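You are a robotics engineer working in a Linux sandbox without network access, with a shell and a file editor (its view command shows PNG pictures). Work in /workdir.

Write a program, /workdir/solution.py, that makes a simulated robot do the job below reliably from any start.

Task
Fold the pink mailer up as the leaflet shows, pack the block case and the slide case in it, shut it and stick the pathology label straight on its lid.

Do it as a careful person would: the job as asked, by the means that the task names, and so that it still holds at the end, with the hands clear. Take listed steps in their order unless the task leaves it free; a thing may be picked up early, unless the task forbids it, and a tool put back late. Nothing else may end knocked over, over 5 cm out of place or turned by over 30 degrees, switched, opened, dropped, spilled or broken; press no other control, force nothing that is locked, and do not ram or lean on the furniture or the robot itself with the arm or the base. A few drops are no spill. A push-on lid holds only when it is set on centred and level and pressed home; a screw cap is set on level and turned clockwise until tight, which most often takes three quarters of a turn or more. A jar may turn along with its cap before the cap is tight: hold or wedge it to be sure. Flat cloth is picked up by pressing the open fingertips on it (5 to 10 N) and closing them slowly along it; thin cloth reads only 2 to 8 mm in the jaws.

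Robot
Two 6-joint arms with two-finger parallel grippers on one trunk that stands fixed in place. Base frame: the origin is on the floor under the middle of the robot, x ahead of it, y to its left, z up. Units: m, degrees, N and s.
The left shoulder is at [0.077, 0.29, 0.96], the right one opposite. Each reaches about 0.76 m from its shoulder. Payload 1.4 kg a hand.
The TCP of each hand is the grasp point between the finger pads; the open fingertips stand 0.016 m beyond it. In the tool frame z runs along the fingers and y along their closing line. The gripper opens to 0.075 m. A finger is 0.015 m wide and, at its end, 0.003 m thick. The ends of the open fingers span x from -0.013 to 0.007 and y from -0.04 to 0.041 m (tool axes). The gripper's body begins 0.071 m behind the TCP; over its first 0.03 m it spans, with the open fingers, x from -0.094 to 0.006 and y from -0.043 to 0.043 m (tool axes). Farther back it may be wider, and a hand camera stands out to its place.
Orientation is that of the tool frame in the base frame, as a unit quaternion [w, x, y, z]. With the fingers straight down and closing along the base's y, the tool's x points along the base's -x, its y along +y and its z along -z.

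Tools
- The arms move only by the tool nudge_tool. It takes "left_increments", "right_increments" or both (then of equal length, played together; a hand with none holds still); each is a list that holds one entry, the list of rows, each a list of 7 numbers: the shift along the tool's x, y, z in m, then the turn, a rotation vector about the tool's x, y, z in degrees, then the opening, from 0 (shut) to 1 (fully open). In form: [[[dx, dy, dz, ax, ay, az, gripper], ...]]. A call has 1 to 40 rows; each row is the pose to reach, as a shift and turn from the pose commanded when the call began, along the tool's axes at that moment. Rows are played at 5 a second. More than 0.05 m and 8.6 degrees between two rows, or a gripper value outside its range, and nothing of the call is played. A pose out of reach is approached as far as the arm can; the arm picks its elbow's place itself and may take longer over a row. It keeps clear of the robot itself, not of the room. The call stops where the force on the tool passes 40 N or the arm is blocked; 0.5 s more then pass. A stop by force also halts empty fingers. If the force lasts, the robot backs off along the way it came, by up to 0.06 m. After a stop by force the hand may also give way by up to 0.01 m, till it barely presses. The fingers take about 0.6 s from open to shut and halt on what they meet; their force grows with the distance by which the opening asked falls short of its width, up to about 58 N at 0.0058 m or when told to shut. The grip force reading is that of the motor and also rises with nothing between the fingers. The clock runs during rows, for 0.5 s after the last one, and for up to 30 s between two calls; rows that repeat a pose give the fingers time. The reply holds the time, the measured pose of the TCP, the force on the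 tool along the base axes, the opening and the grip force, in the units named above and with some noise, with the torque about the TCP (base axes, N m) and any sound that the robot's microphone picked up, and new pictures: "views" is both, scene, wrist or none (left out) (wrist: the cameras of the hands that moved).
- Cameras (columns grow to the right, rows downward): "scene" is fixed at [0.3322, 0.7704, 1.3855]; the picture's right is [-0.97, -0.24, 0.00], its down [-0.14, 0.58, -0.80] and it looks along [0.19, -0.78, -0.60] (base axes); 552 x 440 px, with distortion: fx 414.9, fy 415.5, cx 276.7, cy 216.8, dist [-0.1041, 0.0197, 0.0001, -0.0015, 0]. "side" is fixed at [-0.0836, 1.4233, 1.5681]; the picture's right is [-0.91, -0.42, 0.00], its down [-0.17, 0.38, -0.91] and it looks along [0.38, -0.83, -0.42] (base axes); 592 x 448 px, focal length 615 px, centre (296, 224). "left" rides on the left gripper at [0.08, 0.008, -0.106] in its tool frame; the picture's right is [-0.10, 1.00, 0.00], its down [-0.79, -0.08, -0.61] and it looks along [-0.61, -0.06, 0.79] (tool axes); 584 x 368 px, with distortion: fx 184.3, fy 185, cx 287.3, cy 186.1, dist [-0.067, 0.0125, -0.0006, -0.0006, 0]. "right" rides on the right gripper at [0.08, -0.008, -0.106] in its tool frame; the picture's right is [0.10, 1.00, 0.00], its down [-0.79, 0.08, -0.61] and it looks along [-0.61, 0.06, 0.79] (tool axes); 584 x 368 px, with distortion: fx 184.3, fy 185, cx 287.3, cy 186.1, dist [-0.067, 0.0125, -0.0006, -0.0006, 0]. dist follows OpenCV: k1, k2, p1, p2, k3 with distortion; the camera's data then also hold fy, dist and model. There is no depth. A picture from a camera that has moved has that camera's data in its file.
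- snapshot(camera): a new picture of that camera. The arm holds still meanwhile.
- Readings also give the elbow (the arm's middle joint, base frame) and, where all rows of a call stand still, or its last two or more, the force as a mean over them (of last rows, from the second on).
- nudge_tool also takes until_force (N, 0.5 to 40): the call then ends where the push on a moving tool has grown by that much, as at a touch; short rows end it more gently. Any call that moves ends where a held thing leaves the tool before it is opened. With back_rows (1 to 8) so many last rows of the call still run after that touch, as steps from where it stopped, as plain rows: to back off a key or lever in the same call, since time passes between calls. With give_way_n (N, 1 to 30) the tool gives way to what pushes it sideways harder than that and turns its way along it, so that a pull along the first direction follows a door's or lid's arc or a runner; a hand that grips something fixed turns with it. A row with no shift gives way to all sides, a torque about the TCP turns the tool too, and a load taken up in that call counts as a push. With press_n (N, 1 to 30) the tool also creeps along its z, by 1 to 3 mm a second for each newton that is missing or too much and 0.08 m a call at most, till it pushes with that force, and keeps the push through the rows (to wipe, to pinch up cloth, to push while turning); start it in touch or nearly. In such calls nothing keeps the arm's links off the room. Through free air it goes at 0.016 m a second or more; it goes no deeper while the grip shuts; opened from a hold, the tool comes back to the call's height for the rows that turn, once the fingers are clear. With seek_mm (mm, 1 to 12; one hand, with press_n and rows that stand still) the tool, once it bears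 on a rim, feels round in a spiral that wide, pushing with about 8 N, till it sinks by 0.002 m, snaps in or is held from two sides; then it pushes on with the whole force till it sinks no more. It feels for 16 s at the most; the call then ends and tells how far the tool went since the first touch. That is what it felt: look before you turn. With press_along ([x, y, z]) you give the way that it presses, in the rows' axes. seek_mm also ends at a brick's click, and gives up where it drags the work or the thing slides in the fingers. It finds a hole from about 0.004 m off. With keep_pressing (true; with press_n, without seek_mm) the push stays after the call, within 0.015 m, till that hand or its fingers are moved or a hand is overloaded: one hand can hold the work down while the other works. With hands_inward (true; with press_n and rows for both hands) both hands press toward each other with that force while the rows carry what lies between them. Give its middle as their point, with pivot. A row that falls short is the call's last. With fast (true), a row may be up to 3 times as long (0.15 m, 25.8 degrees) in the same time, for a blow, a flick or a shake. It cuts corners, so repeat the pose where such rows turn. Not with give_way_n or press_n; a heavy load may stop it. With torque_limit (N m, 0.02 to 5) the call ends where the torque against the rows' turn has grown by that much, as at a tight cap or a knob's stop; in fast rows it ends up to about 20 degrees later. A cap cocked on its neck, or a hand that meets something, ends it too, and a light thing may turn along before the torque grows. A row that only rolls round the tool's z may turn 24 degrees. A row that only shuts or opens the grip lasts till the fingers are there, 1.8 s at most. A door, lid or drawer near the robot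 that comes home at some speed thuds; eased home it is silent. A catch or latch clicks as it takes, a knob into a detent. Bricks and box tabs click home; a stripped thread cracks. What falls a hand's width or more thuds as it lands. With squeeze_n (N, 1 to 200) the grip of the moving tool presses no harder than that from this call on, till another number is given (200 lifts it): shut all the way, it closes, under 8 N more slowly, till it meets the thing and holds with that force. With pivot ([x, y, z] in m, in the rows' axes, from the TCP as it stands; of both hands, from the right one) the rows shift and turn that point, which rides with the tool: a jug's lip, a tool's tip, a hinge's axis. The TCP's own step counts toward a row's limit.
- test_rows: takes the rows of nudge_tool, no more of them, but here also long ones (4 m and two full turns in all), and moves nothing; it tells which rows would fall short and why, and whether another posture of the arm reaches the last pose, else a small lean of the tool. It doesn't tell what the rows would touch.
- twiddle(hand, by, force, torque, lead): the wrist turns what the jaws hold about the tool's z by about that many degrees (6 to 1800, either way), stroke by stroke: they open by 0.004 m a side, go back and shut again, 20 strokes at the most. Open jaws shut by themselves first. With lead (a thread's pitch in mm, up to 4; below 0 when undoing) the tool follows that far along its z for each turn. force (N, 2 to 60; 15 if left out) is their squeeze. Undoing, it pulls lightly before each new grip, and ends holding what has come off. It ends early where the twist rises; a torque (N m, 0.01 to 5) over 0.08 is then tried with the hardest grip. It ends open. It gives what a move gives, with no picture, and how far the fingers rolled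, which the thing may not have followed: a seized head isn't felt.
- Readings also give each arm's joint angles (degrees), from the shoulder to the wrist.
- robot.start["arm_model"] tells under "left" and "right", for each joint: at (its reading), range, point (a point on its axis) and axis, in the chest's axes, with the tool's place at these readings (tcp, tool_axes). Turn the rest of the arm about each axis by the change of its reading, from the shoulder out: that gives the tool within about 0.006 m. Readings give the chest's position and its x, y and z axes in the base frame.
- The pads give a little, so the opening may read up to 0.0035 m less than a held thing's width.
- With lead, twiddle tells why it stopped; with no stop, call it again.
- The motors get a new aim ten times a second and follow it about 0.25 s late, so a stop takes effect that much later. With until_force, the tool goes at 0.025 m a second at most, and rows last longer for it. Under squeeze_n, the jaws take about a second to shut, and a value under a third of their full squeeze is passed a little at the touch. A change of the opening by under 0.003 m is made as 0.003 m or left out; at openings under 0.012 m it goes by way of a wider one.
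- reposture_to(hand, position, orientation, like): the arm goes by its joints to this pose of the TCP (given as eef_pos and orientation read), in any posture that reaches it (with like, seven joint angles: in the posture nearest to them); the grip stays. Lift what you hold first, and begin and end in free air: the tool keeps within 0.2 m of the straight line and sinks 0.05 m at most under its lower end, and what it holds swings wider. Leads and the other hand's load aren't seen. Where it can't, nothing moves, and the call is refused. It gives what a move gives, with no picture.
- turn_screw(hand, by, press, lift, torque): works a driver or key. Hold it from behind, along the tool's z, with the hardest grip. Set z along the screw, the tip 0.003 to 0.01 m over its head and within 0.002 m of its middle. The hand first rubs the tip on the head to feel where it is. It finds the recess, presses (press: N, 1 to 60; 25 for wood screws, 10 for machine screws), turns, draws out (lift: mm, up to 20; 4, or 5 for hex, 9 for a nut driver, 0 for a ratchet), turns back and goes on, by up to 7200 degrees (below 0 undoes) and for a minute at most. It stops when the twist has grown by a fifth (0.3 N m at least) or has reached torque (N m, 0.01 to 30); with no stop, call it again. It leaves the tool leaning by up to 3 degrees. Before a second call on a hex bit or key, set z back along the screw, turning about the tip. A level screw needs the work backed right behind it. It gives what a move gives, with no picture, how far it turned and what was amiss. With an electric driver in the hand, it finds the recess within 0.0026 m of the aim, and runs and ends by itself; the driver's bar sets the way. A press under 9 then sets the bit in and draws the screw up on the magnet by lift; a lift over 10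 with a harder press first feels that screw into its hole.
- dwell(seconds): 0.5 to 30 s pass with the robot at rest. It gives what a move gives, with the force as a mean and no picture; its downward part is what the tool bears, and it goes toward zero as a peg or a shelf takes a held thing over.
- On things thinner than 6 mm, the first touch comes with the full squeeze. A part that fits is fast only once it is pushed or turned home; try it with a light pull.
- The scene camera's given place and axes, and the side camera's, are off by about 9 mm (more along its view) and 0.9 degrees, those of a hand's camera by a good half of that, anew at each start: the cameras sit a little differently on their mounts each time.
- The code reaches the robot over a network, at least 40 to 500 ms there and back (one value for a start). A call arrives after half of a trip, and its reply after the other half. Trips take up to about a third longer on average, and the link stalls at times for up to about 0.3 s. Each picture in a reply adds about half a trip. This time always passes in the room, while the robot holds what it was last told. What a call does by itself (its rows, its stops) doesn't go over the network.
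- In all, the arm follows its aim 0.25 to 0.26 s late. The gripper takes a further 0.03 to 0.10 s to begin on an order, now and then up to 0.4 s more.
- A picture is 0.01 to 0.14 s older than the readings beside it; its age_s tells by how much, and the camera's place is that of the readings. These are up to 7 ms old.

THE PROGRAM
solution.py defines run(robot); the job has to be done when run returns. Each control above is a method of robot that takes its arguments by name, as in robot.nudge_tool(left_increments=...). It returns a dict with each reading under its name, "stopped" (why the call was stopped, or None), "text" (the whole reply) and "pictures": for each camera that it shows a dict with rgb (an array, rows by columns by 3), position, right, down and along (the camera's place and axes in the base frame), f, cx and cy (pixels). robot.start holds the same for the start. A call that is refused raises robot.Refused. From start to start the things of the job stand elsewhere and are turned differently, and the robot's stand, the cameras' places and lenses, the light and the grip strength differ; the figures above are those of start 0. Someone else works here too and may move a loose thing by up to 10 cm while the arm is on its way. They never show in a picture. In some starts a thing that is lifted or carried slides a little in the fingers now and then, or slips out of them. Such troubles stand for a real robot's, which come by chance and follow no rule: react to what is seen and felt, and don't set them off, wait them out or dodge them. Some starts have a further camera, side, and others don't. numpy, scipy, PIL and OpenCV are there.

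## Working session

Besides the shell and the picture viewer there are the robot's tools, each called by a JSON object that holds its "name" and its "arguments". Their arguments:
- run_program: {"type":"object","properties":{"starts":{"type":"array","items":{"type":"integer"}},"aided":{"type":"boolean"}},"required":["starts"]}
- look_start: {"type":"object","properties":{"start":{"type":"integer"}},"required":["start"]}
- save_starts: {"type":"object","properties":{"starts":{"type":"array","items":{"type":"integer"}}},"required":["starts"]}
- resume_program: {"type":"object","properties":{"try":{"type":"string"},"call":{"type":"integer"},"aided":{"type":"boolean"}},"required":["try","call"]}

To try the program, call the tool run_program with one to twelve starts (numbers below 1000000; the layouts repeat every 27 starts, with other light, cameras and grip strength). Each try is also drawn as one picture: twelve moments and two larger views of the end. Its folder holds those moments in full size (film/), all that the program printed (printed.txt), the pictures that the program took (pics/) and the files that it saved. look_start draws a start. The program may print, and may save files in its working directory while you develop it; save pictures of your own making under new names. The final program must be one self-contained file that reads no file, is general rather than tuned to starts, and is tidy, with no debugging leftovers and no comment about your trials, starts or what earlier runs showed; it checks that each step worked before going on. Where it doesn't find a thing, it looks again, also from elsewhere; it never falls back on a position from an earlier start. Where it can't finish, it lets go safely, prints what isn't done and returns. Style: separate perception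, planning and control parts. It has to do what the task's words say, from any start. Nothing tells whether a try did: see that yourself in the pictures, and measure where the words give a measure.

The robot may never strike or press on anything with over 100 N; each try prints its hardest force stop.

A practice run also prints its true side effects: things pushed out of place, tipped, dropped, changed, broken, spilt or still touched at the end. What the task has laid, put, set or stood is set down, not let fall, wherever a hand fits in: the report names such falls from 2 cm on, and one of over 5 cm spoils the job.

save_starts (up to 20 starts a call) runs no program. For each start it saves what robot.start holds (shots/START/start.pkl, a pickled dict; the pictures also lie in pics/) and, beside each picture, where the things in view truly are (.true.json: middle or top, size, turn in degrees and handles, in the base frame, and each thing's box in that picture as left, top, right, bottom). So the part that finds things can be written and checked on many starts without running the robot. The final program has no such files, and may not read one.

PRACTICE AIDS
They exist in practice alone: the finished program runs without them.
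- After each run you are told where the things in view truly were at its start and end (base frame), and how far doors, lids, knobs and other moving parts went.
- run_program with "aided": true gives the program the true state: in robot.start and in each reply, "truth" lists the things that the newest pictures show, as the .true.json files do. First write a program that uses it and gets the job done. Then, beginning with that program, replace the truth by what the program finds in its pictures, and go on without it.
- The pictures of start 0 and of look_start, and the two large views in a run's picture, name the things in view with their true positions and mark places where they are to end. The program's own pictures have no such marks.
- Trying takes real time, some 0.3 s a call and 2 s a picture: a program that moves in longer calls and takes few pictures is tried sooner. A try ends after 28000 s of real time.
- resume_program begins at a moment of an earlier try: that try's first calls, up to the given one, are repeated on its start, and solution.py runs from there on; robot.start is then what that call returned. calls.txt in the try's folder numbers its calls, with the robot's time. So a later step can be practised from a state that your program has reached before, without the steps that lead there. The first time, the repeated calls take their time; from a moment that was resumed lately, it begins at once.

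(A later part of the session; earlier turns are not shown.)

```bash
cd /workdir && ls && wc -l src/*.py && cat src/f_skills.py
```

```text
__pycache__
dev
mk
pics
runs
shots
solution.py
src
src_ctx7
start0
v
   203 src/a_geom.py
   138 src/b_kin.py
   185 src/c_ctl.py
   518 src/d_see.py
   350 src/e_plan.py
   289 src/f_skills.py
   580 src/g_job.py
   147 src/h.py
  2410 total
# ----------------------------------------------------------------------------------------------
# Skills
# ----------------------------------------------------------------------------------------------

# Ways to hold a camera, each as (back, inward, spin), and for the survey with the fingertips' place.
SURVEY_VIEWS = (((0, 0, 0), (300, -130, 990)), ((15, 35, -55), (420, -70, 930)), ((10, 10, 90), (480, -250, 950)))
STUDY_VIEWS = (((0, 30, 0), (-30, -60, 70)), ((0, 10, 90), (0, -90, 70)), ((45, 10, 30), (-40, -40, 90)),
               ((15, 15, -60), (30, -110, 80)), ((10, 40, 60), (-30, -120, 100)))
LOW_VIEWS = ((15, 25, 20), (25, 35, 45), (5, 15, 0), (15, 45, 0), (30, 10, -20), (35, 45, 20))
SIDE_VIEWS = ((40, 35, 0), (30, 50, 30), (45, 15, 0), (55, 45, 0))
TOP_VIEWS = ((5, 10, 90), (12, 20, 70), (15, 0, 0), (20, 30, 45))


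class Skills:
    """What the hands and cameras can do, and what is known of the things."""

    def __init__(self, robot):
        self.arms = Arms(robot)
        self.eyes = Eyes(self.arms)
        self.planner = Planner(self.arms)
        self.mailer = Mailer(flat_pose(450, 100, SQUARE, TABLE))
        self.table = None
        self.things = {}

    def turned(self, rotation):
        return self.mailer.place[:3, :3] @ rotation

    def travel(self, hand, goal, gap, then=(), load=NO_LOAD):
        self.arms.move(**{hand: self.planner.route(hand, goal, gap, self.mailer, load) + [*then]})

    def park(self, hand):
        self.travel(hand, PARK[hand], self.arms[hand].gap)
        if self.arms[hand].adrift:
            self.arms.realign(hand)

    def make_way(self, hand, tool):
        """Park the other hand if it is idle and in the way of a pose."""
        other = self.planner.stance(OTHER[hand])
        if not other.force.any() and min(Stance(self.arms[hand], shifted(tool, rise * Z)).room_beside(other) for rise in (0, 40)) < 20:
            self.park(OTHER[hand])

    def let_up(self, hand):
        self.arms.move(hold=0, **{hand: [Way(force=NO_FORCE, rows=2), Way(shifted(self.arms[hand].goal, 25 * Z))]})

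    def let_go(self, hand, gap, away=None):
        """Ease off, open the jaws and leave, along the fingers unless told otherwise."""
        goal = self.arms[hand].goal
        ends = (backed_off(goal, 45) if away is None else shifted(goal, away), shifted(goal, 30 * Z))
        end = next((end for end in ends if joint_room(hand, end) > -3), goal)
        self.arms.move(hold=0, **{hand: [Way(force=NO_FORCE, rows=2), Way(gap=gap, rows=1), Way(rows=1), Way(end, step=14)]})

    def rise(self, hand, ways, height=30):
        """Play some ways and leave upward."""
        last = [self.arms[hand].goal, *(way.tool for way in ways if way.tool is not None)][-1]
        self.arms.move(hold=0, **{hand: [*ways, Way(shifted(last, height * Z), force=NO_FORCE)]})

    def withdraw(self):
        """Let go of whatever is touched and bring both hands to rest."""
        for hand, arm in self.arms.items():
            if arm.force.any() or self.mailer.distance(apply(arm.tool, hand_cloud(arm.width))) < 15:
                with suppress(Failure):
                    self.let_go(hand, max(arm.gap, 20))
        for hand in (*HANDS, HANDS[0]):
            with suppress(Failure):
                self.park(hand)

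    def visit(self, hand, tools):
        """Bring a hand to each of some poses that it can get to."""
        for tool in tools:
            with suppress(Failure):
                if joint_room(hand, tool) > 3:
                    self.make_way(hand, tool)
                    if self.planner.room(Stance(self.arms[hand], tool, self.arms[hand].gap), self.mailer) > 8:
                        self.travel(hand, tool, self.arms[hand].gap)
                        yield

    def pictures_from(self, views, origin):
        pictures = []
        for hand, sign in SIDES.items():
            tools = [reaching(facing(hand, *view), origin + np.multiply(tip, (1, sign, 1))) for view, tip in views]
            for _ in self.visit(hand, tools):
                pictures += self.eyes.take(hand)
            self.park(hand)
        return pictures

    def survey(self):
        """Find the blank, the free room on the table and the other things."""
        self.withdraw()
        for origin in ((0, 40, 0), (-30, 90, -30), (30, -20, 30)):
            pictures = self.pictures_from(SURVEY_VIEWS, np.array(origin))
            blank = self.eyes.calibrate(pictures, find_mailer(pictures, self.mailer, 280, 180))
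            if blank:
                self.mailer, self.survey_pictures = blank, pictures
                return self.map_table()
        raise Failure('the mailer was not found')

    def map_table(self):
        self.table = Table(self.survey_pictures)
        for name in SIZES:
            self.note(name, find_thing(self.survey_pictures, name, self.mailer.place[2, 3] + HEIGHTS[name]))

    def study(self):
        """Look at the blank closely from many sides, to learn where the fingertips truly are."""
        pictures = self.pictures_from(STUDY_VIEWS, self.mailer.place[:3, 3])
        blank = self.eyes.calibrate(pictures, self.mailer)
        if not blank:
            raise Failure('the pictures of the blank disagree')
        self.mailer = blank
        self.map_table()

    def note(self, name, place):
        if place is not None:
            self.things[name] = place
            self.planner.avoid(name, place)

    def glance(self, unsure=()):
        """See the mailer from where the hands are. Returns whether that worked."""
        seen = track_mailer(self.eyes.take(), self.mailer, unsure)
        self.mailer = seen or self.mailer
        return seen is not None

    def look(self, hand, expected=()):
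        """See where the mailer stands and whether some creases are folded as expected."""
        self.mailer = self.mailer.folded(dict(expected))
        middle = np.mean([self.mailer.point(name, *PANELS[name].outline.mean(0)) for name in ('floor', *expected)], 0)
        views, distance = (SIDE_VIEWS, 310) if self.mailer.angles['back'] > 40 else (LOW_VIEWS, 240)
        for looker in [hand] if self.arms[OTHER[hand]].force.any() else [hand, OTHER[hand]]:
            tools = [viewpoint(facing(looker, *view), middle, distance) for view in views]
            tools += [viewpoint(facing(looker, *view), middle + 30 * Z, 290) for view in LOW_VIEWS + TOP_VIEWS]
            for _ in islice(self.visit(looker, tools), 3):
                if self.glance(list(expected)):
                    return
        raise Failure('the mailer is not to be seen')

    def spot(self, name, hand='right'):
        """Look for a case or the label: from where the hand is, where it was, and then all about."""
        z = self.mailer.place[2, 3] + HEIGHTS[name]
        targets = [place[:3, 3] for key, place in self.things.items() if key == name]
        targets += [np.array([x, y, z]) for x, y in ((500, -200), (630, -230), (450, -50), (450, -340))]
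        tools = [viewpoint(facing(hand, *view), target, 250) for view in ((20, 0, 0), (10, 10, 90)) for target in targets]
        for _ in chain([None], self.visit(hand, tools)):
            place = find_thing(self.eyes.take(hand), name, z)
            if place is not None:
                self.note(name, place)
                return place
        raise Failure(f'the {name} was not found')

    def hover(self, name, above, gap, hand='right'):
        """Go to a pose that is given in a thing's frame, until it is seen to stay where it was."""
        place = self.things[name] if name in self.things else self.spot(name)
        for _ in range(3):
            self.travel(hand, place @ above(place), gap)
            before, place = place, self.spot(name)
            if apart(place @ above(place), self.arms[hand].tool)[0] < 14:
                return place
        raise Failure(f'the {name} does not stay in place')

    def fit_beside(self, hand, holders, touching, works, enough=14):
        """An option of the other hand's work, and a stance for this hand, that leave each other room.

        works gives the scenes of that work for each of its options."""
        stances = {option: [Stance(self.arms[OTHER[hand]], *scene.way[:3]) for scene in scenes]
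                   for option, scenes in works.items()}

        def trial(option, holder):
            yield self.planner.room(holder, self.mailer, Stance(self.arms[OTHER[hand]], PARK[OTHER[hand]]), touching)
            for worker, (_, mailer, touched) in zip(stances[option], works[option]):
                yield self.planner.room(worker, mailer, holder, touched)
                yield self.planner.room(holder, mailer, worker, touching)

        option, holder = self.planner.choose(product(works, holders), trial, enough)
        self.make_way(hand, holder.tool)
        return option, holder

    def approach(self, hand, tool, gap):
        """Bring a hand close to the mailer that nothing holds, and see that it still stands where it did."""
        self.travel(hand, tool, gap)
        seen = track_mailer(self.eyes.take(), self.mailer, ())
        if seen is not None and max(apart(seen.place, self.mailer.place)) > 7:
            self.mailer = seen
            raise Failure('the mailer has moved')

    def hold_down(self, hand, spots, force, works, backs=(0, 15, -15), enough=14):
        """Press the mailer on the table with shut fingers. Returns an option of works that leaves room."""
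        sign, arm = SIDES[hand], self.arms[hand]
        holders = [Stance(self.arms[hand], reaching(self.turned(aim(back, -sign * inward, sign * spin)),
                                         apply(self.mailer.place, (*spot, CARD))), 0.0, -force * Z)
                   for spot, back, inward, spin in product(spots, backs, (30, 42, 18, 52), (0, 45, 90))]
        holders.sort(key=lambda holder: max(apart(arm.goal, holder.tool)) >= 8)
        option, holder = self.fit_beside(hand, holders, FLAT_HELD, works, enough)
        if arm.force.any():
            if max(apart(arm.goal, holder.tool)) < 8:
                self.arms.move(**{hand: [Way(force=holder.force, rows=2)]})
                return option
            self.let_up(hand)
        self.approach(hand, shifted(holder.tool, 18 * Z), 0.0)
        self.arms.move(**{hand: [Way(holder.tool, step=7), Way(force=holder.force, rows=3)]})
        return option

    def hold_floor(self, hand, force, works, enough=14):
        return self.hold_down(hand, [(x * SIDES[hand], 24) for x in (25, 50)], force, works, enough=enough)

    def back_up(self, hand, works):
        """Lay the shut fingers behind the box, so that it cannot slide away. Returns an option of works that leaves room."""
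        sign, arm = SIDES[hand], self.arms[hand]

        def behind(tool, distance):
            return backed_off(shifted(tool, self.turned(16 * Y)), distance)

        tools = [reaching(self.turned(aim(back, -sign * inward)), apply(self.mailer.place, (x * sign, 53, 36)), np.array([7, 0, 16]))
                 for back, x, inward in product((-5, -1), (25, 40), (55, 62, 48, 70))]
        holders = [Stance(arm, tool, 0.0, self.turned(-0.5 * Y)) for tool in tools
                   if all(self.planner.room(Stance(arm, behind(tool, distance)), self.mailer) > 2 for distance in (0, 55))]
        touching = ['back', *(f'{hand} {part}' for part in ('outer', 'top', 'inner', 'back ear'))]
        option, holder = self.fit_beside(hand, holders, touching, works, enough=8)
        self.approach(hand, behind(holder.tool, 55), 0.0)
        self.arms.move(**{hand: [Way(behind(holder.tool, 0), step=12), Way(holder.tool, force=holder.force, step=5)]})
        return option

    def hold_wall(self, hand, works):
        """Hold the box by its front wall. Returns an option of works that leaves room."""
        sign, arm = SIDES[hand], self.arms[hand]
        holders = [self.planner.stance(hand)] if arm.force.any() else [
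            Stance(self.arms[hand], self.pinch_way(self.mailer, 'front', (x * sign, -104), aim(0, -sign * inward, spin * sign)).tool,
                   0.0, -14 * Z) for x, inward, spin in product((42, 52), (30, 42, 18), (90, -90))]
        option, holder = self.fit_beside(hand, holders, ('front',), works)
        if not arm.force.any():
            self.approach(hand, shifted(holder.tool, 40 * Z), 26.0)
            self.arms.move(**{hand: [Way(holder.tool, step=10)]})
            self.arms.settle(hand)
            self.arms.move(**{hand: [Way(gap=0.0, rows=1), Way(rows=1), Way(force=holder.force, rows=2)]})
        return option

    def catch(self, hand, swing, push, angle):
        """Take a flat flap's edge on a finger's pad, from the table, and bend the flap up."""
        arm, length, line = self.arms[hand], swing.length, swing.outward + swing.skew
        self.travel(hand, swing.tool(length + 6, 18), swing.gap, then=[
            Way(swing.tool(length + 6, 5), step=8), Way(swing.tool(length + 6, 0), force=-3 * Z, rows=3)])
        table = swing.tip(arm.tool)[1]
        swing.foot = swing.foot + table * Z
        arm.lead = np.zeros(6)
        self.arms.move(**{hand: [Way(swing.tool(length + 6, 0), force=-3 * Z, rows=1), Way(force=-3 * Z - (push + 2) * line, rows=4),
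                                 Way(force=-2 * Z - (push + 2) * line, rows=3)]})
        self.arms.move(**{hand: [swing.way(1, inward=push, load=0.3)._replace(rows=3),
                                 swing.way(6, inward=push)._replace(rows=3), swing.way(22, inward=push, step=4),
                                 swing.way((22 + angle) / 2, inward=push), swing.way(angle, inward=push)]})
        rest = rest_angle(angle)
        return [swing.way((angle + rest) / 2, inward=push / 2, load=0.5), swing.way(rest, load=0),
                Way(swing.tool(length + 6, length * sin(rest) + 2), step=9)]

    def pinch_way(self, mailer, name, spot, rotation, force=NO_FORCE, step=8):
        return Way(reaching(self.turned(rotation), mailer.point(name, *spot), PAD), 0.0, force, step)

    def bend(self, hand, swing, depth, angle, end, stride=22):
        """Follow a fold's arc, pushing the harder the more the finger lags. Returns the angle reached."""
        arm, load = self.arms[hand], 1.0
        for _ in range(int((end - angle) / stride) + 3):
            target = min(angle + stride, end)
            self.arms.move(hold=0, **{hand: [swing.rolling(a, depth, load=load) for a in ((angle + target) / 2, target)]})
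            lag = wrap(swing.bearing(arm.goal) - swing.bearing(arm.tool))
            angle, load = target - lag, np.clip(load + 0.02 * lag, 0.7, 2.6)
            if angle > end - 4:
                break
        return angle

    def push_over(self, hand, swings, hold, depth, angle, seconds):
        """Fold a raised flap to an angle, hold it there for a while, and see how far it springs back."""
        name, rest = swings[0].name, rest_angle(angle)
        start = self.mailer.angles[name]
        swing = hold(works={swing: [swing.scene(swing.rolling(a, depth), a) for a in (angle, (angle + start) / 2, start)]
                            for swing in swings})
        behind = shifted(swing.rolling(start, depth).tool, 12 * swing.outward)
        self.travel(hand, backed_off(behind, depth + 15), 0.0, then=[
            Way(behind, step=10), swing.rolling(start, depth, load=0), swing.rolling(start + 15, depth, load=0.6)])
        self.bend(hand, swing, depth, start + 15, angle)
        self.arms.wait(seconds)
        back = [swing.rolling(a, depth, step=10, load=load)
                for a, load in zip(np.linspace(angle, rest - 6, 4)[1:], (0.6, 0.2, 0))]
        self.arms.move(**{hand: back + [Way(backed_off(back[-1].tool, 35), force=NO_FORCE)]})
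        self.look(hand, {name: rest + 8})

    def follow(self, hand, parts):
        """Play the parts of a path, and after each make up for the force that was misjudged."""
        arm, extra = self.arms[hand], NO_FORCE
        for ways in parts:
            self.arms.move(hold=0, **{hand: [way._replace(force=way.force + extra) for way in ways]})
            extra = np.clip(extra + 0.5 * TIP_STIFFNESS * (apply(arm.goal, TIP) - apply(arm.tool, TIP)), -4, 4)
```

```bash
cd /workdir && cat src/g_job.py
```

```text
# ----------------------------------------------------------------------------------------------
# The job
# ----------------------------------------------------------------------------------------------


class Job(Skills):
    def __init__(self, robot):
        super().__init__(robot)
        self.done = set()
        self.tries = Counter()

    def is_placed(self, shift=16, swing=5):
        place, target = place_of(self.mailer), working_place(self.table, self.mailer)
        room, best = working_room(self.table, self.mailer, [place, target])
        return np.linalg.norm((place - target)[:2]) < shift and abs(wrap(place[2] - SQUARE)) < swing and room >= min(0, best - 6)

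    def slide(self, force=4.0):
        """Drag the blank toward its working place under the shut fingers of both hands."""
        for hand, arm in self.arms.items():
            if arm.force.any():
                self.let_up(hand)
        start = self.mailer.place
        stop = next_stop(self.table, self.mailer, working_place(self.table, self.mailer))
        end, rows = self.planner.stroke(self.table, self.mailer, stop)
        self.make_way('left', rows[0]['left'])
        for hand, tool in rows[0].items():
            self.travel(hand, shifted(tool, 25 * Z), 0.0)
        if not self.glance() or max(apart(start, self.mailer.place)) > 12:
            return self.look('left')
        self.arms.move(**{hand: [Way(tool, step=7), Way(force=-force * Z, rows=2)] for hand, tool in rows[0].items()})
        for hand in HANDS:
            self.eyes.note_touch(hand)
        self.arms.move(**{hand: [Way(after[hand], force=force * (0.6 * unit((after[hand] - before[hand])[:3, 3]) - Z), rows=1)
                                 for before, after in zip(rows, rows[1:])] for hand in HANDS})
        self.arms.move(**{hand: [Way(arm.tool, force=-force * Z, rows=1), Way(force=NO_FORCE, rows=2),
                                 Way(shifted(arm.tool, 45 * Z))] for hand, arm in self.arms.items()})
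        self.mailer = Mailer(end, self.mailer.angles)
        if not self.glance():
            self.look('left')

    def start_ear(self, hand, wall):
        """Bend a flat ear up from the table, far enough for a finger to get behind it later."""
        sign, name, (flip, angle) = SIDES[hand], f'{hand} {wall} ear', (1, 60) if wall == 'back' else (-1, 44)
        swings = [Swing(self.mailer, name, (128.3 * sign, 76 * flip), aim(back, -sign * tilt), LIFT_GAP, (-25 * sign, 40 * flip))
                  for back, tilt in LIFT_LEANS]
        swing = self.hold_floor(OTHER[hand], 28, {swing: swing.catching(6, angle) for swing in swings})
        self.rise(hand, self.catch(hand, swing, 6, angle), 22)
        self.look(hand, {name: 18})

    def start_front(self, hand='left'):
        """Get a finger under the front wall where its bent ear leaves a gap, and bend the wall up."""
        sign = SIDES[hand]
        swing = Swing(self.mailer, 'front', (103 * sign, -111.5), aim(15, 0, 90 * sign), 70.0, (60 * sign, 22))
        self.hold_floor(OTHER[hand], 28, {swing: swing.catching(6, 62, f'{hand} front ear')})
        self.rise(hand, self.catch(hand, swing, 5.5, 62), 30)
        self.look(hand, {'front': 25})

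    def push_front(self, angle, seconds, hand='left'):
        sign = SIDES[hand]
        swings = [Swing(self.mailer, 'front', (60 * sign, -114.5), aim(back, -10 * sign, 90 * sign)) for back in (15, 5)]
        self.push_over(hand, swings, partial(self.hold_floor, OTHER[hand], 28), 15, angle, seconds)

    def front_ear_scene(self, hand, wall, angle, lean, spin, gap=0.0, slant=0):
        sign, name = SIDES[hand], f'{hand} front ear'
        mailer = self.mailer.folded({'front': wall, name: angle})
        way = self.pinch_way(mailer, name, ((109 + slant / 3) * sign, slant / 5 - 99),
                             aim(lean, 0, sign * (spin - 90)) @ turn(Y, -slant))
        return Scene(way._replace(gap=gap), mailer, (name, 'front'))

    def straighten_ear(self, hand):
        """Pinch a bent front ear and bend it back, or it would jam on the side wall's blank."""
        wall, ear = self.mailer.angles['front'], self.mailer.angles[f'{hand} front ear']
        scene = partial(self.front_ear_scene, hand)
        lean, flip = self.hold_floor(OTHER[hand], 28, {
            (lean, flip): [scene(wall, ear, lean, ear + flip, 36), scene(88, -26, 2, flip - 26)]
            for lean, flip in product(np.clip(90 - wall, 0, (30, 22)), (180, 0))})
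        around = scene(wall, ear, lean, ear + flip, 36).way
        self.travel(hand, backed_off(around.tool, 35), around.gap, then=[
            around, scene(90 - lean, ear, lean, ear + flip, 10).way._replace(rows=4), Way(gap=0.0, rows=1), Way(rows=1)])
        bent = scene(88, -26, 2, flip - 26).way
        self.arms.move(**{hand: [scene(88, ear / 2, 2, ear / 2 + flip).way._replace(force=self.turned(3 * Y)),
                                 bent._replace(force=self.turned(2 * Y))]})
        self.rise(hand, [Way(shifted(bent.tool, self.turned(-15 * Y)), 45.0, NO_FORCE, rows=3)], 40)
        self.look(hand, {'front': max(wall, 48), f'{hand} front ear': -3})

    def set_front_ear(self, hand):
        """Pinch an ear of the standing front wall and turn it in, far enough for it to stay square."""
        start = self.mailer.angles[f'{hand} front ear']

        def scene(slant, angle, spin=None, gap=0.0):
            return self.front_ear_scene(hand, 86 - slant / 3, angle, 4 + slant / 3, spin or angle, gap, slant)

        slant, spin = self.hold_floor(OTHER[hand], 16, {
            (slant, spin): [scene(slant, 162), scene(slant, start, spin, 36), scene(slant, 90), scene(slant, 130)]
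            for slant, spin in product((0, 10, 20), np.maximum(start, (30, 45)))}, enough=8)
        around = scene(slant, start, spin, 38).way
        self.travel(hand, backed_off(around.tool, 35), around.gap, then=[
            around, *(scene(slant, start + share * (spin - start), spin, 17 * (1 - share)).way._replace(rows=2)
                      for share in (0, 0.5, 1)), Way(rows=1)])
        self.arms.move(**{hand: [scene(slant, angle).way for angle in np.linspace(spin, 162, 10)[1:]]})
        self.arms.wait(5)
        ways = [scene(slant, angle).way for angle in np.linspace(162, 92, 6)[1:]]
        self.rise(hand, [*ways, Way(gap=22.0, rows=1), Way(rows=1)], 35)
        self.look(hand, {f'{hand} front ear': 94})

    def set_back_ear(self, hand):
        """Fold an ear of the lying back wall over, far enough for it to stay square."""
        sign = SIDES[hand]
        swings = [Swing(self.mailer, f'{hand} back ear', (128.3 * sign, 80), aim(back, -sign * inward, sign * spin))
                  for back, inward, spin in ((15, 15, 0), (15, 25, 0), (30, 25, 45), (35, 30, 90))]
        self.push_over(hand, swings, partial(self.hold_floor, OTHER[hand], 20), 13, 166, 3)

    def raise_back(self, hand='left'):
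        """Pinch a back ear and turn the back wall up by it, as far as the wrist allows.

        Returns whether the wall stands; the hand then keeps hold of it."""
        sign, name = SIDES[hand], f'{hand} back ear'
        start, ear = self.mailer.angles['back'], self.mailer.angles[name]

        def scene(wall, lean, gap=0.0):
            swung = np.interp(wall, (start, start + 30), (ear, 76)) if start > 15 else ear
            mailer = self.mailer.folded({'back': wall, name: swung})
            rotation = turn(X, wall) @ aim(lean - start, sign * (swung - 90))
            force = -np.interp(wall, (0, 50, 85), (3, 7, 11)) * Z
            way = self.pinch_way(mailer, name, (113 * sign, 91), rotation, NO_FORCE if gap else force)
            return Scene(way._replace(gap=gap), mailer, (name,))

        if not self.arms[OTHER[hand]].force.any() or start < 15:
            works = {None: [scene(86, start - 30)]}
            if self.mailer.angles[f'{OTHER[hand]} outer'] > 14:
                self.hold_wall(OTHER[hand], works)
            else:
                self.hold_down(OTHER[hand], [(-102 * sign, 10)], 24, works, (15, 25))
        lean, end = self.planner.choose(
            [(lean, min(86, start + 64 - lean)) for lean in (-14, -8, -3, 2, 8, 14, 20)],
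            lambda lean, end: self.planner.trial(hand, (scene(start, lean, 30), scene(end, lean))), enough=11)
        around, arm = scene(start, lean, 30).way, self.arms[hand]
        if arm.gap == 30:
            self.arms.move(**{hand: [around]})
        else:
            self.travel(hand, shifted(around.tool, self.turned((0, -30, 35))), around.gap, then=[around])
        self.arms.settle(hand)
        self.arms.move(**{hand: [Way(gap=0.0, rows=1), Way(rows=1)]})
        self.arms.move(**{hand: [scene(wall, lean).way for wall in np.linspace(start, end, 9)]})
        if end < 86:
            self.arms.wait(3)
            self.arms.move(**{hand: [*(scene(wall, lean).way for wall in np.linspace(end, rest_angle(end), 4)),
                                     Way(force=NO_FORCE, rows=1), Way(gap=30.0, rows=1), Way(rows=1)]})
        self.mailer = scene(end if end >= 86 else rest_angle(end), lean).mailer
        return end >= 86

    def start_side(self, hand):
        """Bend a side wall up from the table while the other hand holds the box."""
        sign, holder = SIDES[hand], apply(inverse(self.mailer.place) @ self.arms[OTHER[hand]].goal, TIP)
        swings = [(Swing(self.mailer, f'{hand} outer', (215 * sign, -10), aim(back, -sign * tilt), LIFT_GAP, holder[:2]),)
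                  for back, tilt in LIFT_LEANS]
        swing, = self.planner.choose(swings, lambda swing: self.planner.trial(hand, swing.catching(5, 54, f'{hand} inner')))
        self.rise(hand, self.catch(hand, swing, 4.5, 54))
        self.look(hand, {swing.name: 18, f'{hand} top': 3})

    def roll_over(self, hand):
        """Raise a side wall and roll its inner half down over the ears, between the two fingers.

        Returns whether it went all the way."""
        sign, arm = SIDES[hand], self.arms[hand]
        outer, top, inner = (f'{hand} {part}' for part in ('outer', 'top', 'inner'))
        start, bent = self.mailer.angles[outer], self.mailer.angles[top] + self.mailer.angles[inner]

        def scene(wall, over, lean, load=1.0):
            mailer = self.mailer.folded({outer: wall, top: over / 2, inner: over / 2})
            frames, early, straddling = mailer.frames(), wall + over < 75, over > 64
            tilt = np.interp(over, (45, 65, 85, 105, 125), (15, 25, 20, 10, 0))
            gap = np.interp(over, (65, 85, 105, 125, 145, 162, 178), (64, 60, 53, 43, 31, 20, 10))
            gap = gap if straddling else np.interp(wall + over, (45, 125), (10, 62))
            rotation = aim(lean * np.interp(wall, (30, 80), (0.3, 1)), -sign * (tilt + 0.8 * (90 - wall) * straddling))
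            point = apply(frames[inner], (sign * (215 if early else 198), -6, -1.25))
            tool = reaching(self.turned(rotation), point, np.array([7, sign * (gap / 2 + 1.25), -1 if early else 16]))
            push = frames[outer][:3, 2] * (wall - start) / 50 if straddling and wall < 90 else frames[inner][:3, 2]
            force = load * crease_moment(top) / (48 if straddling or wall >= 90 else 115) * push
            return Scene(Way(tool, gap, force, 8), mailer, (outer, top, inner, f'{hand} front ear', f'{hand} back ear'))

        path = [(start, bent)] + [(wall, max(bent, over)) for wall, over in ((32, 16), (45, 22), (62, 28), (78, 36), (90, 45))
                                  if wall > min(start + 5, 89)]
        rolling = [(90, over) for over in (65, 85, 105, 125, 145, 162, 178) if over > bent]

        def behind(lean, back):
            way, mailer, touched = scene(start, bent, lean)
            tool = backed_off(shifted(way.tool, self.turned((sign * (14 if bent <= 64 else 6), 0, 0))), back)
            return Scene(Way(tool, way.gap, NO_FORCE, 10), mailer, touched)

        lean, = self.planner.choose([(30,), (26,), (36,), (20,), (42,)], lambda lean: self.planner.trial(
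            hand, [*(scene(*point, lean) for point in (path + rolling)[::-1]), behind(lean, 35)]), enough=8)
        self.travel(hand, *behind(lean, 35).way[:2], then=[behind(lean, 0).way, scene(start, bent, lean, 0.3).way])
        for part in (path[1:], rolling[:-4], rolling[-4:-2], rolling[-2:]):
            self.arms.move(**{hand: [Way(), *(scene(*point, lean).way for point in part)]})
            if arm.tool[2, 3] - arm.goal[2, 3] > 20:
                return False
        return True

    def lock_side(self, hand, clicks):
        """Squeeze a rolled wall lightly and slide the pads down it, until its tab clicks into the slot."""
        arm, gap = self.arms[hand], 7.6
        top = arm.tool
        down = unit(top[:3, 2] - Z)
        for wanted in (15, 15, 19, 12, 19):
            if self.arms.clicks > clicks or arm.width < 4:
                break
            self.arms.move(**{hand: [Way(arm.tool, force=NO_FORCE, rows=2), Way(gap=14.0, rows=1), Way(top, step=8),
                                     Way(gap=gap, rows=1), Way(rows=2)]})
            grip = arm.grip
            for depth in (3, 8, 13, 19) if 6 < grip < 23 else ():
                if self.arms.clicks > clicks or top[2, 3] - arm.tool[2, 3] > 14 or np.linalg.norm(arm.felt) > 31:
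                    break
                self.arms.move(**{hand: [Way(shifted(top, depth * down), force=1.3 * grip * down, rows=3)]})
            gap += np.clip((grip - wanted) / 10, -1.5, 1.5)

    def close_side(self, hand):
        """Make a side wall while the other hand holds the box. The hand then keeps hold of the wall."""
        creases, clicks = [f'{hand} {part}' for part in ('outer', 'top', 'inner')], self.arms.clicks
        for _ in range(7):
            if self.mailer.point(creases[2], 215 * SIDES[hand], 0)[2] - self.mailer.place[2, 3] < 18 and self.mailer.angles[creases[0]] < 45:
                self.start_side(hand)
                continue
            if self.roll_over(hand):
                self.lock_side(hand, clicks)
            if self.arms.clicks > clicks:
                self.arms.move(**{hand: [Way(self.arms[hand].tool, 0.0, -16 * Z, rows=3)]})
                break
            self.let_go(hand, STROKE)
            self.look(hand, dict(zip(creases, (50, 50, 20))))
            if min(self.mailer.angles[name] for name in creases) > 80:
                break
        else:
            raise Failure(f'the {hand} side wall does not lock')
        self.done.add(f'{hand} side')
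        self.mailer = self.mailer.folded({**dict(zip(creases, (90, 86, 94))), 'front': 89, 'back': 88,
                                          f'{hand} front ear': 90, f'{hand} back ear': 90})

    def close_right(self):
        """Hold the back wall up with the left hand while the right side is rolled over its ear."""
        if not any(self.raise_back() for _ in range(3)):
            raise Failure('the back wall does not come up')
        self.let_go('right', self.arms['right'].gap + 26 * (self.mailer.angles['right outer'] > 14))
        self.look('right', {'back': 86})
< truncated lines 245-328 >
...nch the tuck flap from the side and fold it, though not so far that it loses its spring."""
        sign, start = SIDES[hand], self.mailer.angles['tuck']

        def scene(angle, slant, end, rest=start, gap=0.0):
            strain = np.clip((angle - rest) / (end - rest), 0, 1)
            mailer = self.mailer.folded({'tuck': angle, 'lid': self.mailer.angles['lid'] - 9 * strain})
            frame = mailer.frames()['tuck']
            along = -sign * cos(slant) * X - sin(slant) * Y
            edge = sign * sin(slant) * X - cos(slant) * Y
            tool = reaching(np.column_stack([edge, np.cross(along, edge), along]), (54 * sign, 240, HALF_CARD), PAD)
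            return Scene(Way(frame @ tool, gap, self.turned(3.3 * strain * Y), 8), mailer, ('tuck',))

        slant, end = self.hold_wall(OTHER[hand], {
            (slant, end): [scene(end, slant, end), scene(start, slant, end, gap=30)]
            for end, slant in product((88, 80, 72), (12, 22))})
        around = scene(start, slant, end, gap=30).way
        self.travel(hand, backed_off(around.tool, 45), around.gap, then=[around])
        self.arms.settle(hand)
        self.arms.move(**{hand: [Way(gap=0.0, rows=1), Way(rows=1)]})
        self.arms.move(**{hand: [scene(angle, slant, end).way for angle in np.linspace(start, end, 8)[1:]]})
        self.arms.wait(3)
        rest = rest_angle(end) + 4
        ways = [scene(angle, slant, end, rest).way for angle in np.linspace(end, rest, 4)[1:]]
        self.arms.move(hold=0, **{hand: [*ways, Way(gap=24.0, rows=1), Way(rows=1), Way(backed_off(ways[-1].tool, 45))]})
        self.look(hand, {'tuck': rest})

    def set_wing(self, hand):
        sign = SIDES[hand]
        if self.arms[hand].force.any():
            self.let_go(hand, 26, 45 * Z)
        swings = [Swing(self.mailer, f'{hand} wing', (126.5 * sign, 168), turn(Z, sign * heading) @ aim(pitch, 0, spin * sign), sway=8)
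                  for heading, pitch, spin in product((50, 40), (60, 50, 70), (90, 0))]
        self.push_over(hand, swings, partial(self.hold_wall, OTHER[hand]), 16, 164, 4)

    def shut_lid(self, hand):
        """Straddle the tuck flap's crease, one fingertip on the flap and one on the lid, lead the flap
        in behind the front wall and press the lid home."""
        sign, arm, on_tuck, on_lid = SIDES[hand], self.arms[hand], 36.0, 30.0
        lid, tuck = self.mailer.angles['lid'], self.mailer.angles['tuck']
        tucked_in = lid > 59 and tuck > 88

        def contacts(lid_angle, tuck_angle):
            mailer = self.mailer.folded({'lid': lid_angle, 'tuck': tuck_angle})
            frames = Mailer(pose(), mailer.angles).frames()
            return (mailer, apply(frames['tuck'], (-22 * sign, 214 + on_tuck, 0)), frames['tuck'][:3, 2],
                    apply(frames['lid'], (-22 * sign, 214 - on_lid, 0)), frames['lid'][:3, 2])

        def scene(mailer, point, side, pitch, gap, force, inward):
            rotation = turn(X, pitch) @ aim(0, -sign * inward, 90 * sign)
            tool = reaching(rotation, point, (4, side * np.sign(rotation[1, 1]) * gap / 2, 16))
            return Scene(Way(self.mailer.place @ tool, gap, self.turned(force), 7), mailer, ('tuck', 'lid', 'front'))

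        def leading(lid_angle, tuck_angle, load, inward):
            mailer, front, into_tuck, rear, into_lid = contacts(lid_angle, tuck_angle)
            pitch, gap = np.degrees(np.arctan2(*(rear - front)[:0:-1])), np.linalg.norm(rear - front)
            push, moment = load * crease_moment('tuck') / on_tuck, 0.8 * crease_moment('lid') * ramp(lid_angle - lid, 0, 11)
            bear = max(0, moment - push * (on_tuck + 99.5 * cos(tuck_angle))) / (99.5 - on_lid)
            if pitch < 0:
                pitch, gap, bear = 0, np.interp(pitch, (-20, 0), (62, gap)), 0
            return scene(mailer, front, -1, pitch, gap, push * into_tuck + bear * into_lid, inward)

        def pressing(lid_angle, pitch, gap, force, inward):
            mailer, _, _, rear, into_lid = contacts(lid_angle, 95)
            return scene(mailer, rear, 1, pitch, gap, force * unit(into_lid - 2 * Z), inward)

        def first(inward, away=NO_FORCE):
            way, mailer, touched = pressing(lid, 5, 60, 0, inward) if tucked_in else leading(lid, tuck, 0, inward)
            return Scene(way._replace(tool=shifted(way.tool, self.turned(away))), mailer, touched)

        self.withdraw()
        inward = self.back_up(OTHER[hand], {
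            inward: [first(inward, (0, -10, 22)), leading(61, 117, 0.5, inward), first(inward), pressing(90, 10, 62, 8, inward)]
            for inward in (25, 35, 15, 45)})
        self.travel(hand, *first(inward, (0, -10, 22)).way[:2], then=[first(inward).way])
        presses = [(73, 5, 60, 4), (82, 8, 62, 5), (90, 10, 62, 8), (90, 10, 62, 15)]
        if not tucked_in:
            folding = [[(4, (tuck + 85) / 2, 0.6), (14, 88, 1)], [(24, 92, 1), (30, 102, 1)], [(34, 116, 0.9)]]
            path = [[(np.clip(lid, low, 42), *rest) for low, *rest in part] for part in folding]
            path += [[(45, 117, 0.6)], [(54, 117, 0.5)], [(61, 117, 0.5)]]
            self.follow(hand, [[leading(*point, inward).way for point in part] for part in path])
            presses = [(64, 16, 37, 3.5), (66, 4, 42, 4), *presses]
        for point in presses:
            self.arms.move(**{hand: [pressing(*point, inward).way]})
            if apply(arm.tool, TIP)[2] < self.mailer.place[2, 3] + RIM - 18:
                raise Failure('the finger has slipped off the lid')
        self.arms.wait(8)
        self.let_go(OTHER[hand], 0, self.turned((-40 * sign, 20, 40)))
        self.let_up(hand)
        self.rise(hand, [], 40)
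        self.look(hand, {'lid': 91, 'tuck': 89})

    def take_label(self, hand='right'):
        """Pinch the label's overhanging end and peel it off the feeder."""
        hold = reaching(aim(60, 0, 90), (0, 13 - SIZES['label'][1] / 2, 0))
        label = self.hover('label', lambda place: shifted(backed_off(hold, 45), 20 * Z), 30.0)
        self.planner.obstacles.pop('label', None)
        around = label @ shifted(hold, (0, -2, -4))
        self.arms.move(**{hand: [Way(backed_off(around, 35), step=10), Way(around, step=8)]})
        self.arms.settle(hand)
        self.arms.move(**{hand: [Way(label @ hold, rows=2)]})
        self.arms.jaws(hand, 0.0, 3)
        self.arms.move(**{hand: [Way(label @ shifted(hold, (0, -back, up)), step=6)
                                 for back, up in ((2, 12), (12, 30), (35, 55), (50, 80))]})
        if fit_thing(self.eyes.take(hand), 'label', label).support < CLEARLY + 0.1:
            self.done.add('label taken')

    def on_lid(self, rotation, y, z=0, with_point=TIP):
        """The pose that brings a point of the tool over the middle line of the label's place."""
        return self.mailer.place @ reaching(rotation, np.r_[PLACES['label'], RIM] + (0, y, z), with_point)

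    def presser(self, hand, beside):
        """A way to hold the fingers that press on the label."""
        def trial(rotation):
            yield self.planner.room(Stance(self.arms[hand], self.on_lid(rotation, 12), 0.0, -6 * Z), self.mailer, beside, ('lid',))

        return self.planner.choose([(aim(back, inward, -spin),) for back, inward, spin in
                                    product((0, -12, 12), (35, 45, 25), (0, 45, 90))], trial)[0]

    def lay_label(self, hand='right'):
        """Set the label's far end on the lid, roll the rest down, and let go while the other hand presses it."""
        other, pitch, free, half = OTHER[hand], 55, 74, SIZES['label'][1] / 2
        droop = 90 - pitch + 6

        def held(slope, gap=0.0):
            reach, rotation = free * np.interp(slope, (0, droop), (0.985, 1)), aim(pitch, 0, 90)
            return self.on_lid(rotation, half - reach * cos(slope), reach * sin(slope), TIP - np.sign(rotation[2, 1]) * gap / 2 * Y)

        self.travel(hand, shifted(held(droop), 55 * Z), 0.0)
        if not self.glance():
            self.look(other)
        self.arms.move(**{hand: [Way(shifted(held(droop), 55 * Z), step=8), Way(shifted(held(droop), 22 * Z), step=8)]})
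        self.arms.settle(hand)
        hanging = shifted(self.on_lid(turn(X, -droop), half, 0, half * Y), self.arms[hand].tool[:3, 3] - held(droop)[:3, 3])
        seen = self.find_label(other, hanging, 8)
        wanted, found = (flat_pose(*apply(place, half * Y)[:2], yaw_of(place), 0) for place in (hanging, seen))
        correction = wanted @ inverse(found)
        rotation = self.presser(other, Stance(self.arms[hand], held(3)))
        self.arms.move(**{hand: [Way(shifted(correction @ held(droop), 10 * Z), step=6)]})
        self.arms.settle(hand)
        self.done.add('label laid')
        self.arms.move(**{hand: [Way(correction @ held(slope), step=4) for slope in (droop, droop - 8, 25, 18, 12, 7, 3)]})
        self.travel(other, self.on_lid(rotation, 22, 25), 0.0, then=[Way(self.on_lid(rotation, 22), step=7), Way(force=-6 * Z, rows=2)])
        self.arms.move(**{hand: [Way(correction @ held(3, 12), 12.0, rows=3)] + [
            Way(shifted(correction @ held(3, 12), self.turned(shift)), step=step)
            for shift, step in (((0, -20, 0), 4), ((0, -40, 20), 6), ((90, -40, 40), 20))]})
        self.let_up(other)

    def press_label(self, hand='left'):
        """Dab the label down from end to end, and see how it lies."""
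        self.park(OTHER[hand])
        rotation = self.presser(hand, None)
        self.approach(hand, self.on_lid(rotation, 34, 30), 0.0)
        for y in (34, 17, 0, -17, -34):
            self.arms.move(**{hand: [Way(self.on_lid(rotation, y, 16)), Way(self.on_lid(rotation, y), step=6), Way(force=-6 * Z, rows=2),
                                     Way(rows=2), Way(force=NO_FORCE, rows=1), Way(self.on_lid(rotation, y, 22))]})
        self.look(hand)
        wanted = self.on_lid(np.eye(3), 0, 0, np.zeros(3))
        offset, slant = apart(self.find_label(hand, wanted, 1), wanted)
        self.done.add('label pressed')
        if offset > 15 or slant > 7:
            print(f'The label lies {offset:.0f} mm and {slant:.0f} degrees off its place.')

    def find_label(self, hand, place, tilt):
        """The label's pose near an expected one."""
        for _ in self.visit(hand, [viewpoint(facing(hand, *view), place[:3, 3], 240) for view in
                                   ((0, 30, 90), (-10, 40, 90), (0, 45, 45), (10, 20, 90))]):
            seen = fit_thing(self.eyes.take(hand), 'label', place, tilt)
            if seen.support > CLEARLY:
                return seen.place
        raise Failure('the label is not where it should be')

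    def steps(self):
        """The steps that are still needed, in order: what each does, how, and the creases that it moves."""
        angles, done = self.mailer.angles, self.done
        if 'right side' not in done:
            if angles['back'] < 10 and not self.is_placed():
                yield 'sliding the blank into place', self.slide, []
            if len(self.eyes.series) < 2:
                yield 'studying the blank', self.study, []
            for name in SIZES:
                if name not in self.things:
                    yield f'finding the {name}', partial(self.spot, name), []
            if angles['front'] < 70:
                if angles['front'] < 16:
                    if angles['left front ear'] < 9:
                        yield 'bending a front ear up', partial(self.start_ear, 'left', 'front'), ['left front ear']
                    yield 'bending the front wall up', self.start_front, ['front']
                for hand in HANDS:
                    if angles[f'{hand} front ear'] > 6:
                        if angles['front'] < 36:
                            yield 'raising the front wall', partial(self.push_front, 92, 1), ['front']
                        yield f'straightening the {hand} front ear', partial(self.straighten_ear, hand), ['front', f'{hand} front ear']
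                yield 'folding the front wall', partial(self.push_front, 150, 6), ['front']
            for hand in HANDS:
                front, back = f'{hand} front ear', f'{hand} back ear'
                if angles[front] < 78:
                    yield f'folding the {front}', partial(self.set_front_ear, hand), [front]
                if angles[back] < 10:
                    yield f'bending the {back} up', partial(self.start_ear, hand, 'back'), [back]
                if angles[back] < 72:
                    yield f'folding the {back}', partial(self.set_back_ear, hand), [back]
            yield 'making the back and right walls', self.close_right, ['back', 'right outer', 'right top', 'right inner']
        if 'left side' not in done:
            yield 'making the left wall', self.close_left, ['left outer', 'left top', 'left inner']
        if angles['lid'] < 40 and not self.is_placed(45, 10):
            yield 'sliding the box into place', self.shift_box, []
        for name in CASES:
            if name not in done:
                yield f'packing the {name}', partial(self.pack, name), []
        if angles['lid'] < 84:
            if angles['tuck'] < 30:
                yield 'folding the tuck flap', self.start_tuck, ['tuck']
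            for hand in SIDES:
                if angles[f'{hand} wing'] < 84:
                    yield f'folding the {hand} wing', partial(self.set_wing, hand), [f'{hand} wing']
            yield 'shutting the lid', partial(self.shut_lid, HANDS[self.tries['shutting the lid'] % 2]), ['lid', 'tuck']
        for result, name, action in (('label taken', 'peeling the label off', self.take_label),
                                     ('label laid', 'laying the label on the lid', self.lay_label),
                                     ('label pressed', 'pressing the label down', self.press_label)):
            if result not in done:
                yield name, action, []

    def attempt(self, action, creases):
        """Do a step; if it goes wrong, let go and see how things stand."""
        try:
            for hand, arm in self.arms.items():
                if arm.adrift and not arm.force.any():
                    self.park(hand)
            action()
            self.planner.caution = 0
        except Failure:
            self.planner.caution += 7
            self.withdraw()
            self.look('left', {name: self.mailer.angles[name] for name in creases})

    def work(self):
        self.survey()
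        while step := next(self.steps(), None):
            name, action, creases = step
            self.tries[name] += 1
            if self.tries[name] > (14 if action == self.slide else 6):
                raise Failure(f'{name} did not work')
            self.attempt(action, creases)


def run(robot):
    job = Job(robot)
    try:
        job.work()
    except (Failure, robot.Refused) as failure:
        left = [name for name, _, _ in job.steps()] if job.table else ['everything']
        print(f'Stopped: {failure}. Not done: {", ".join(left)}.')
    job.withdraw()
```

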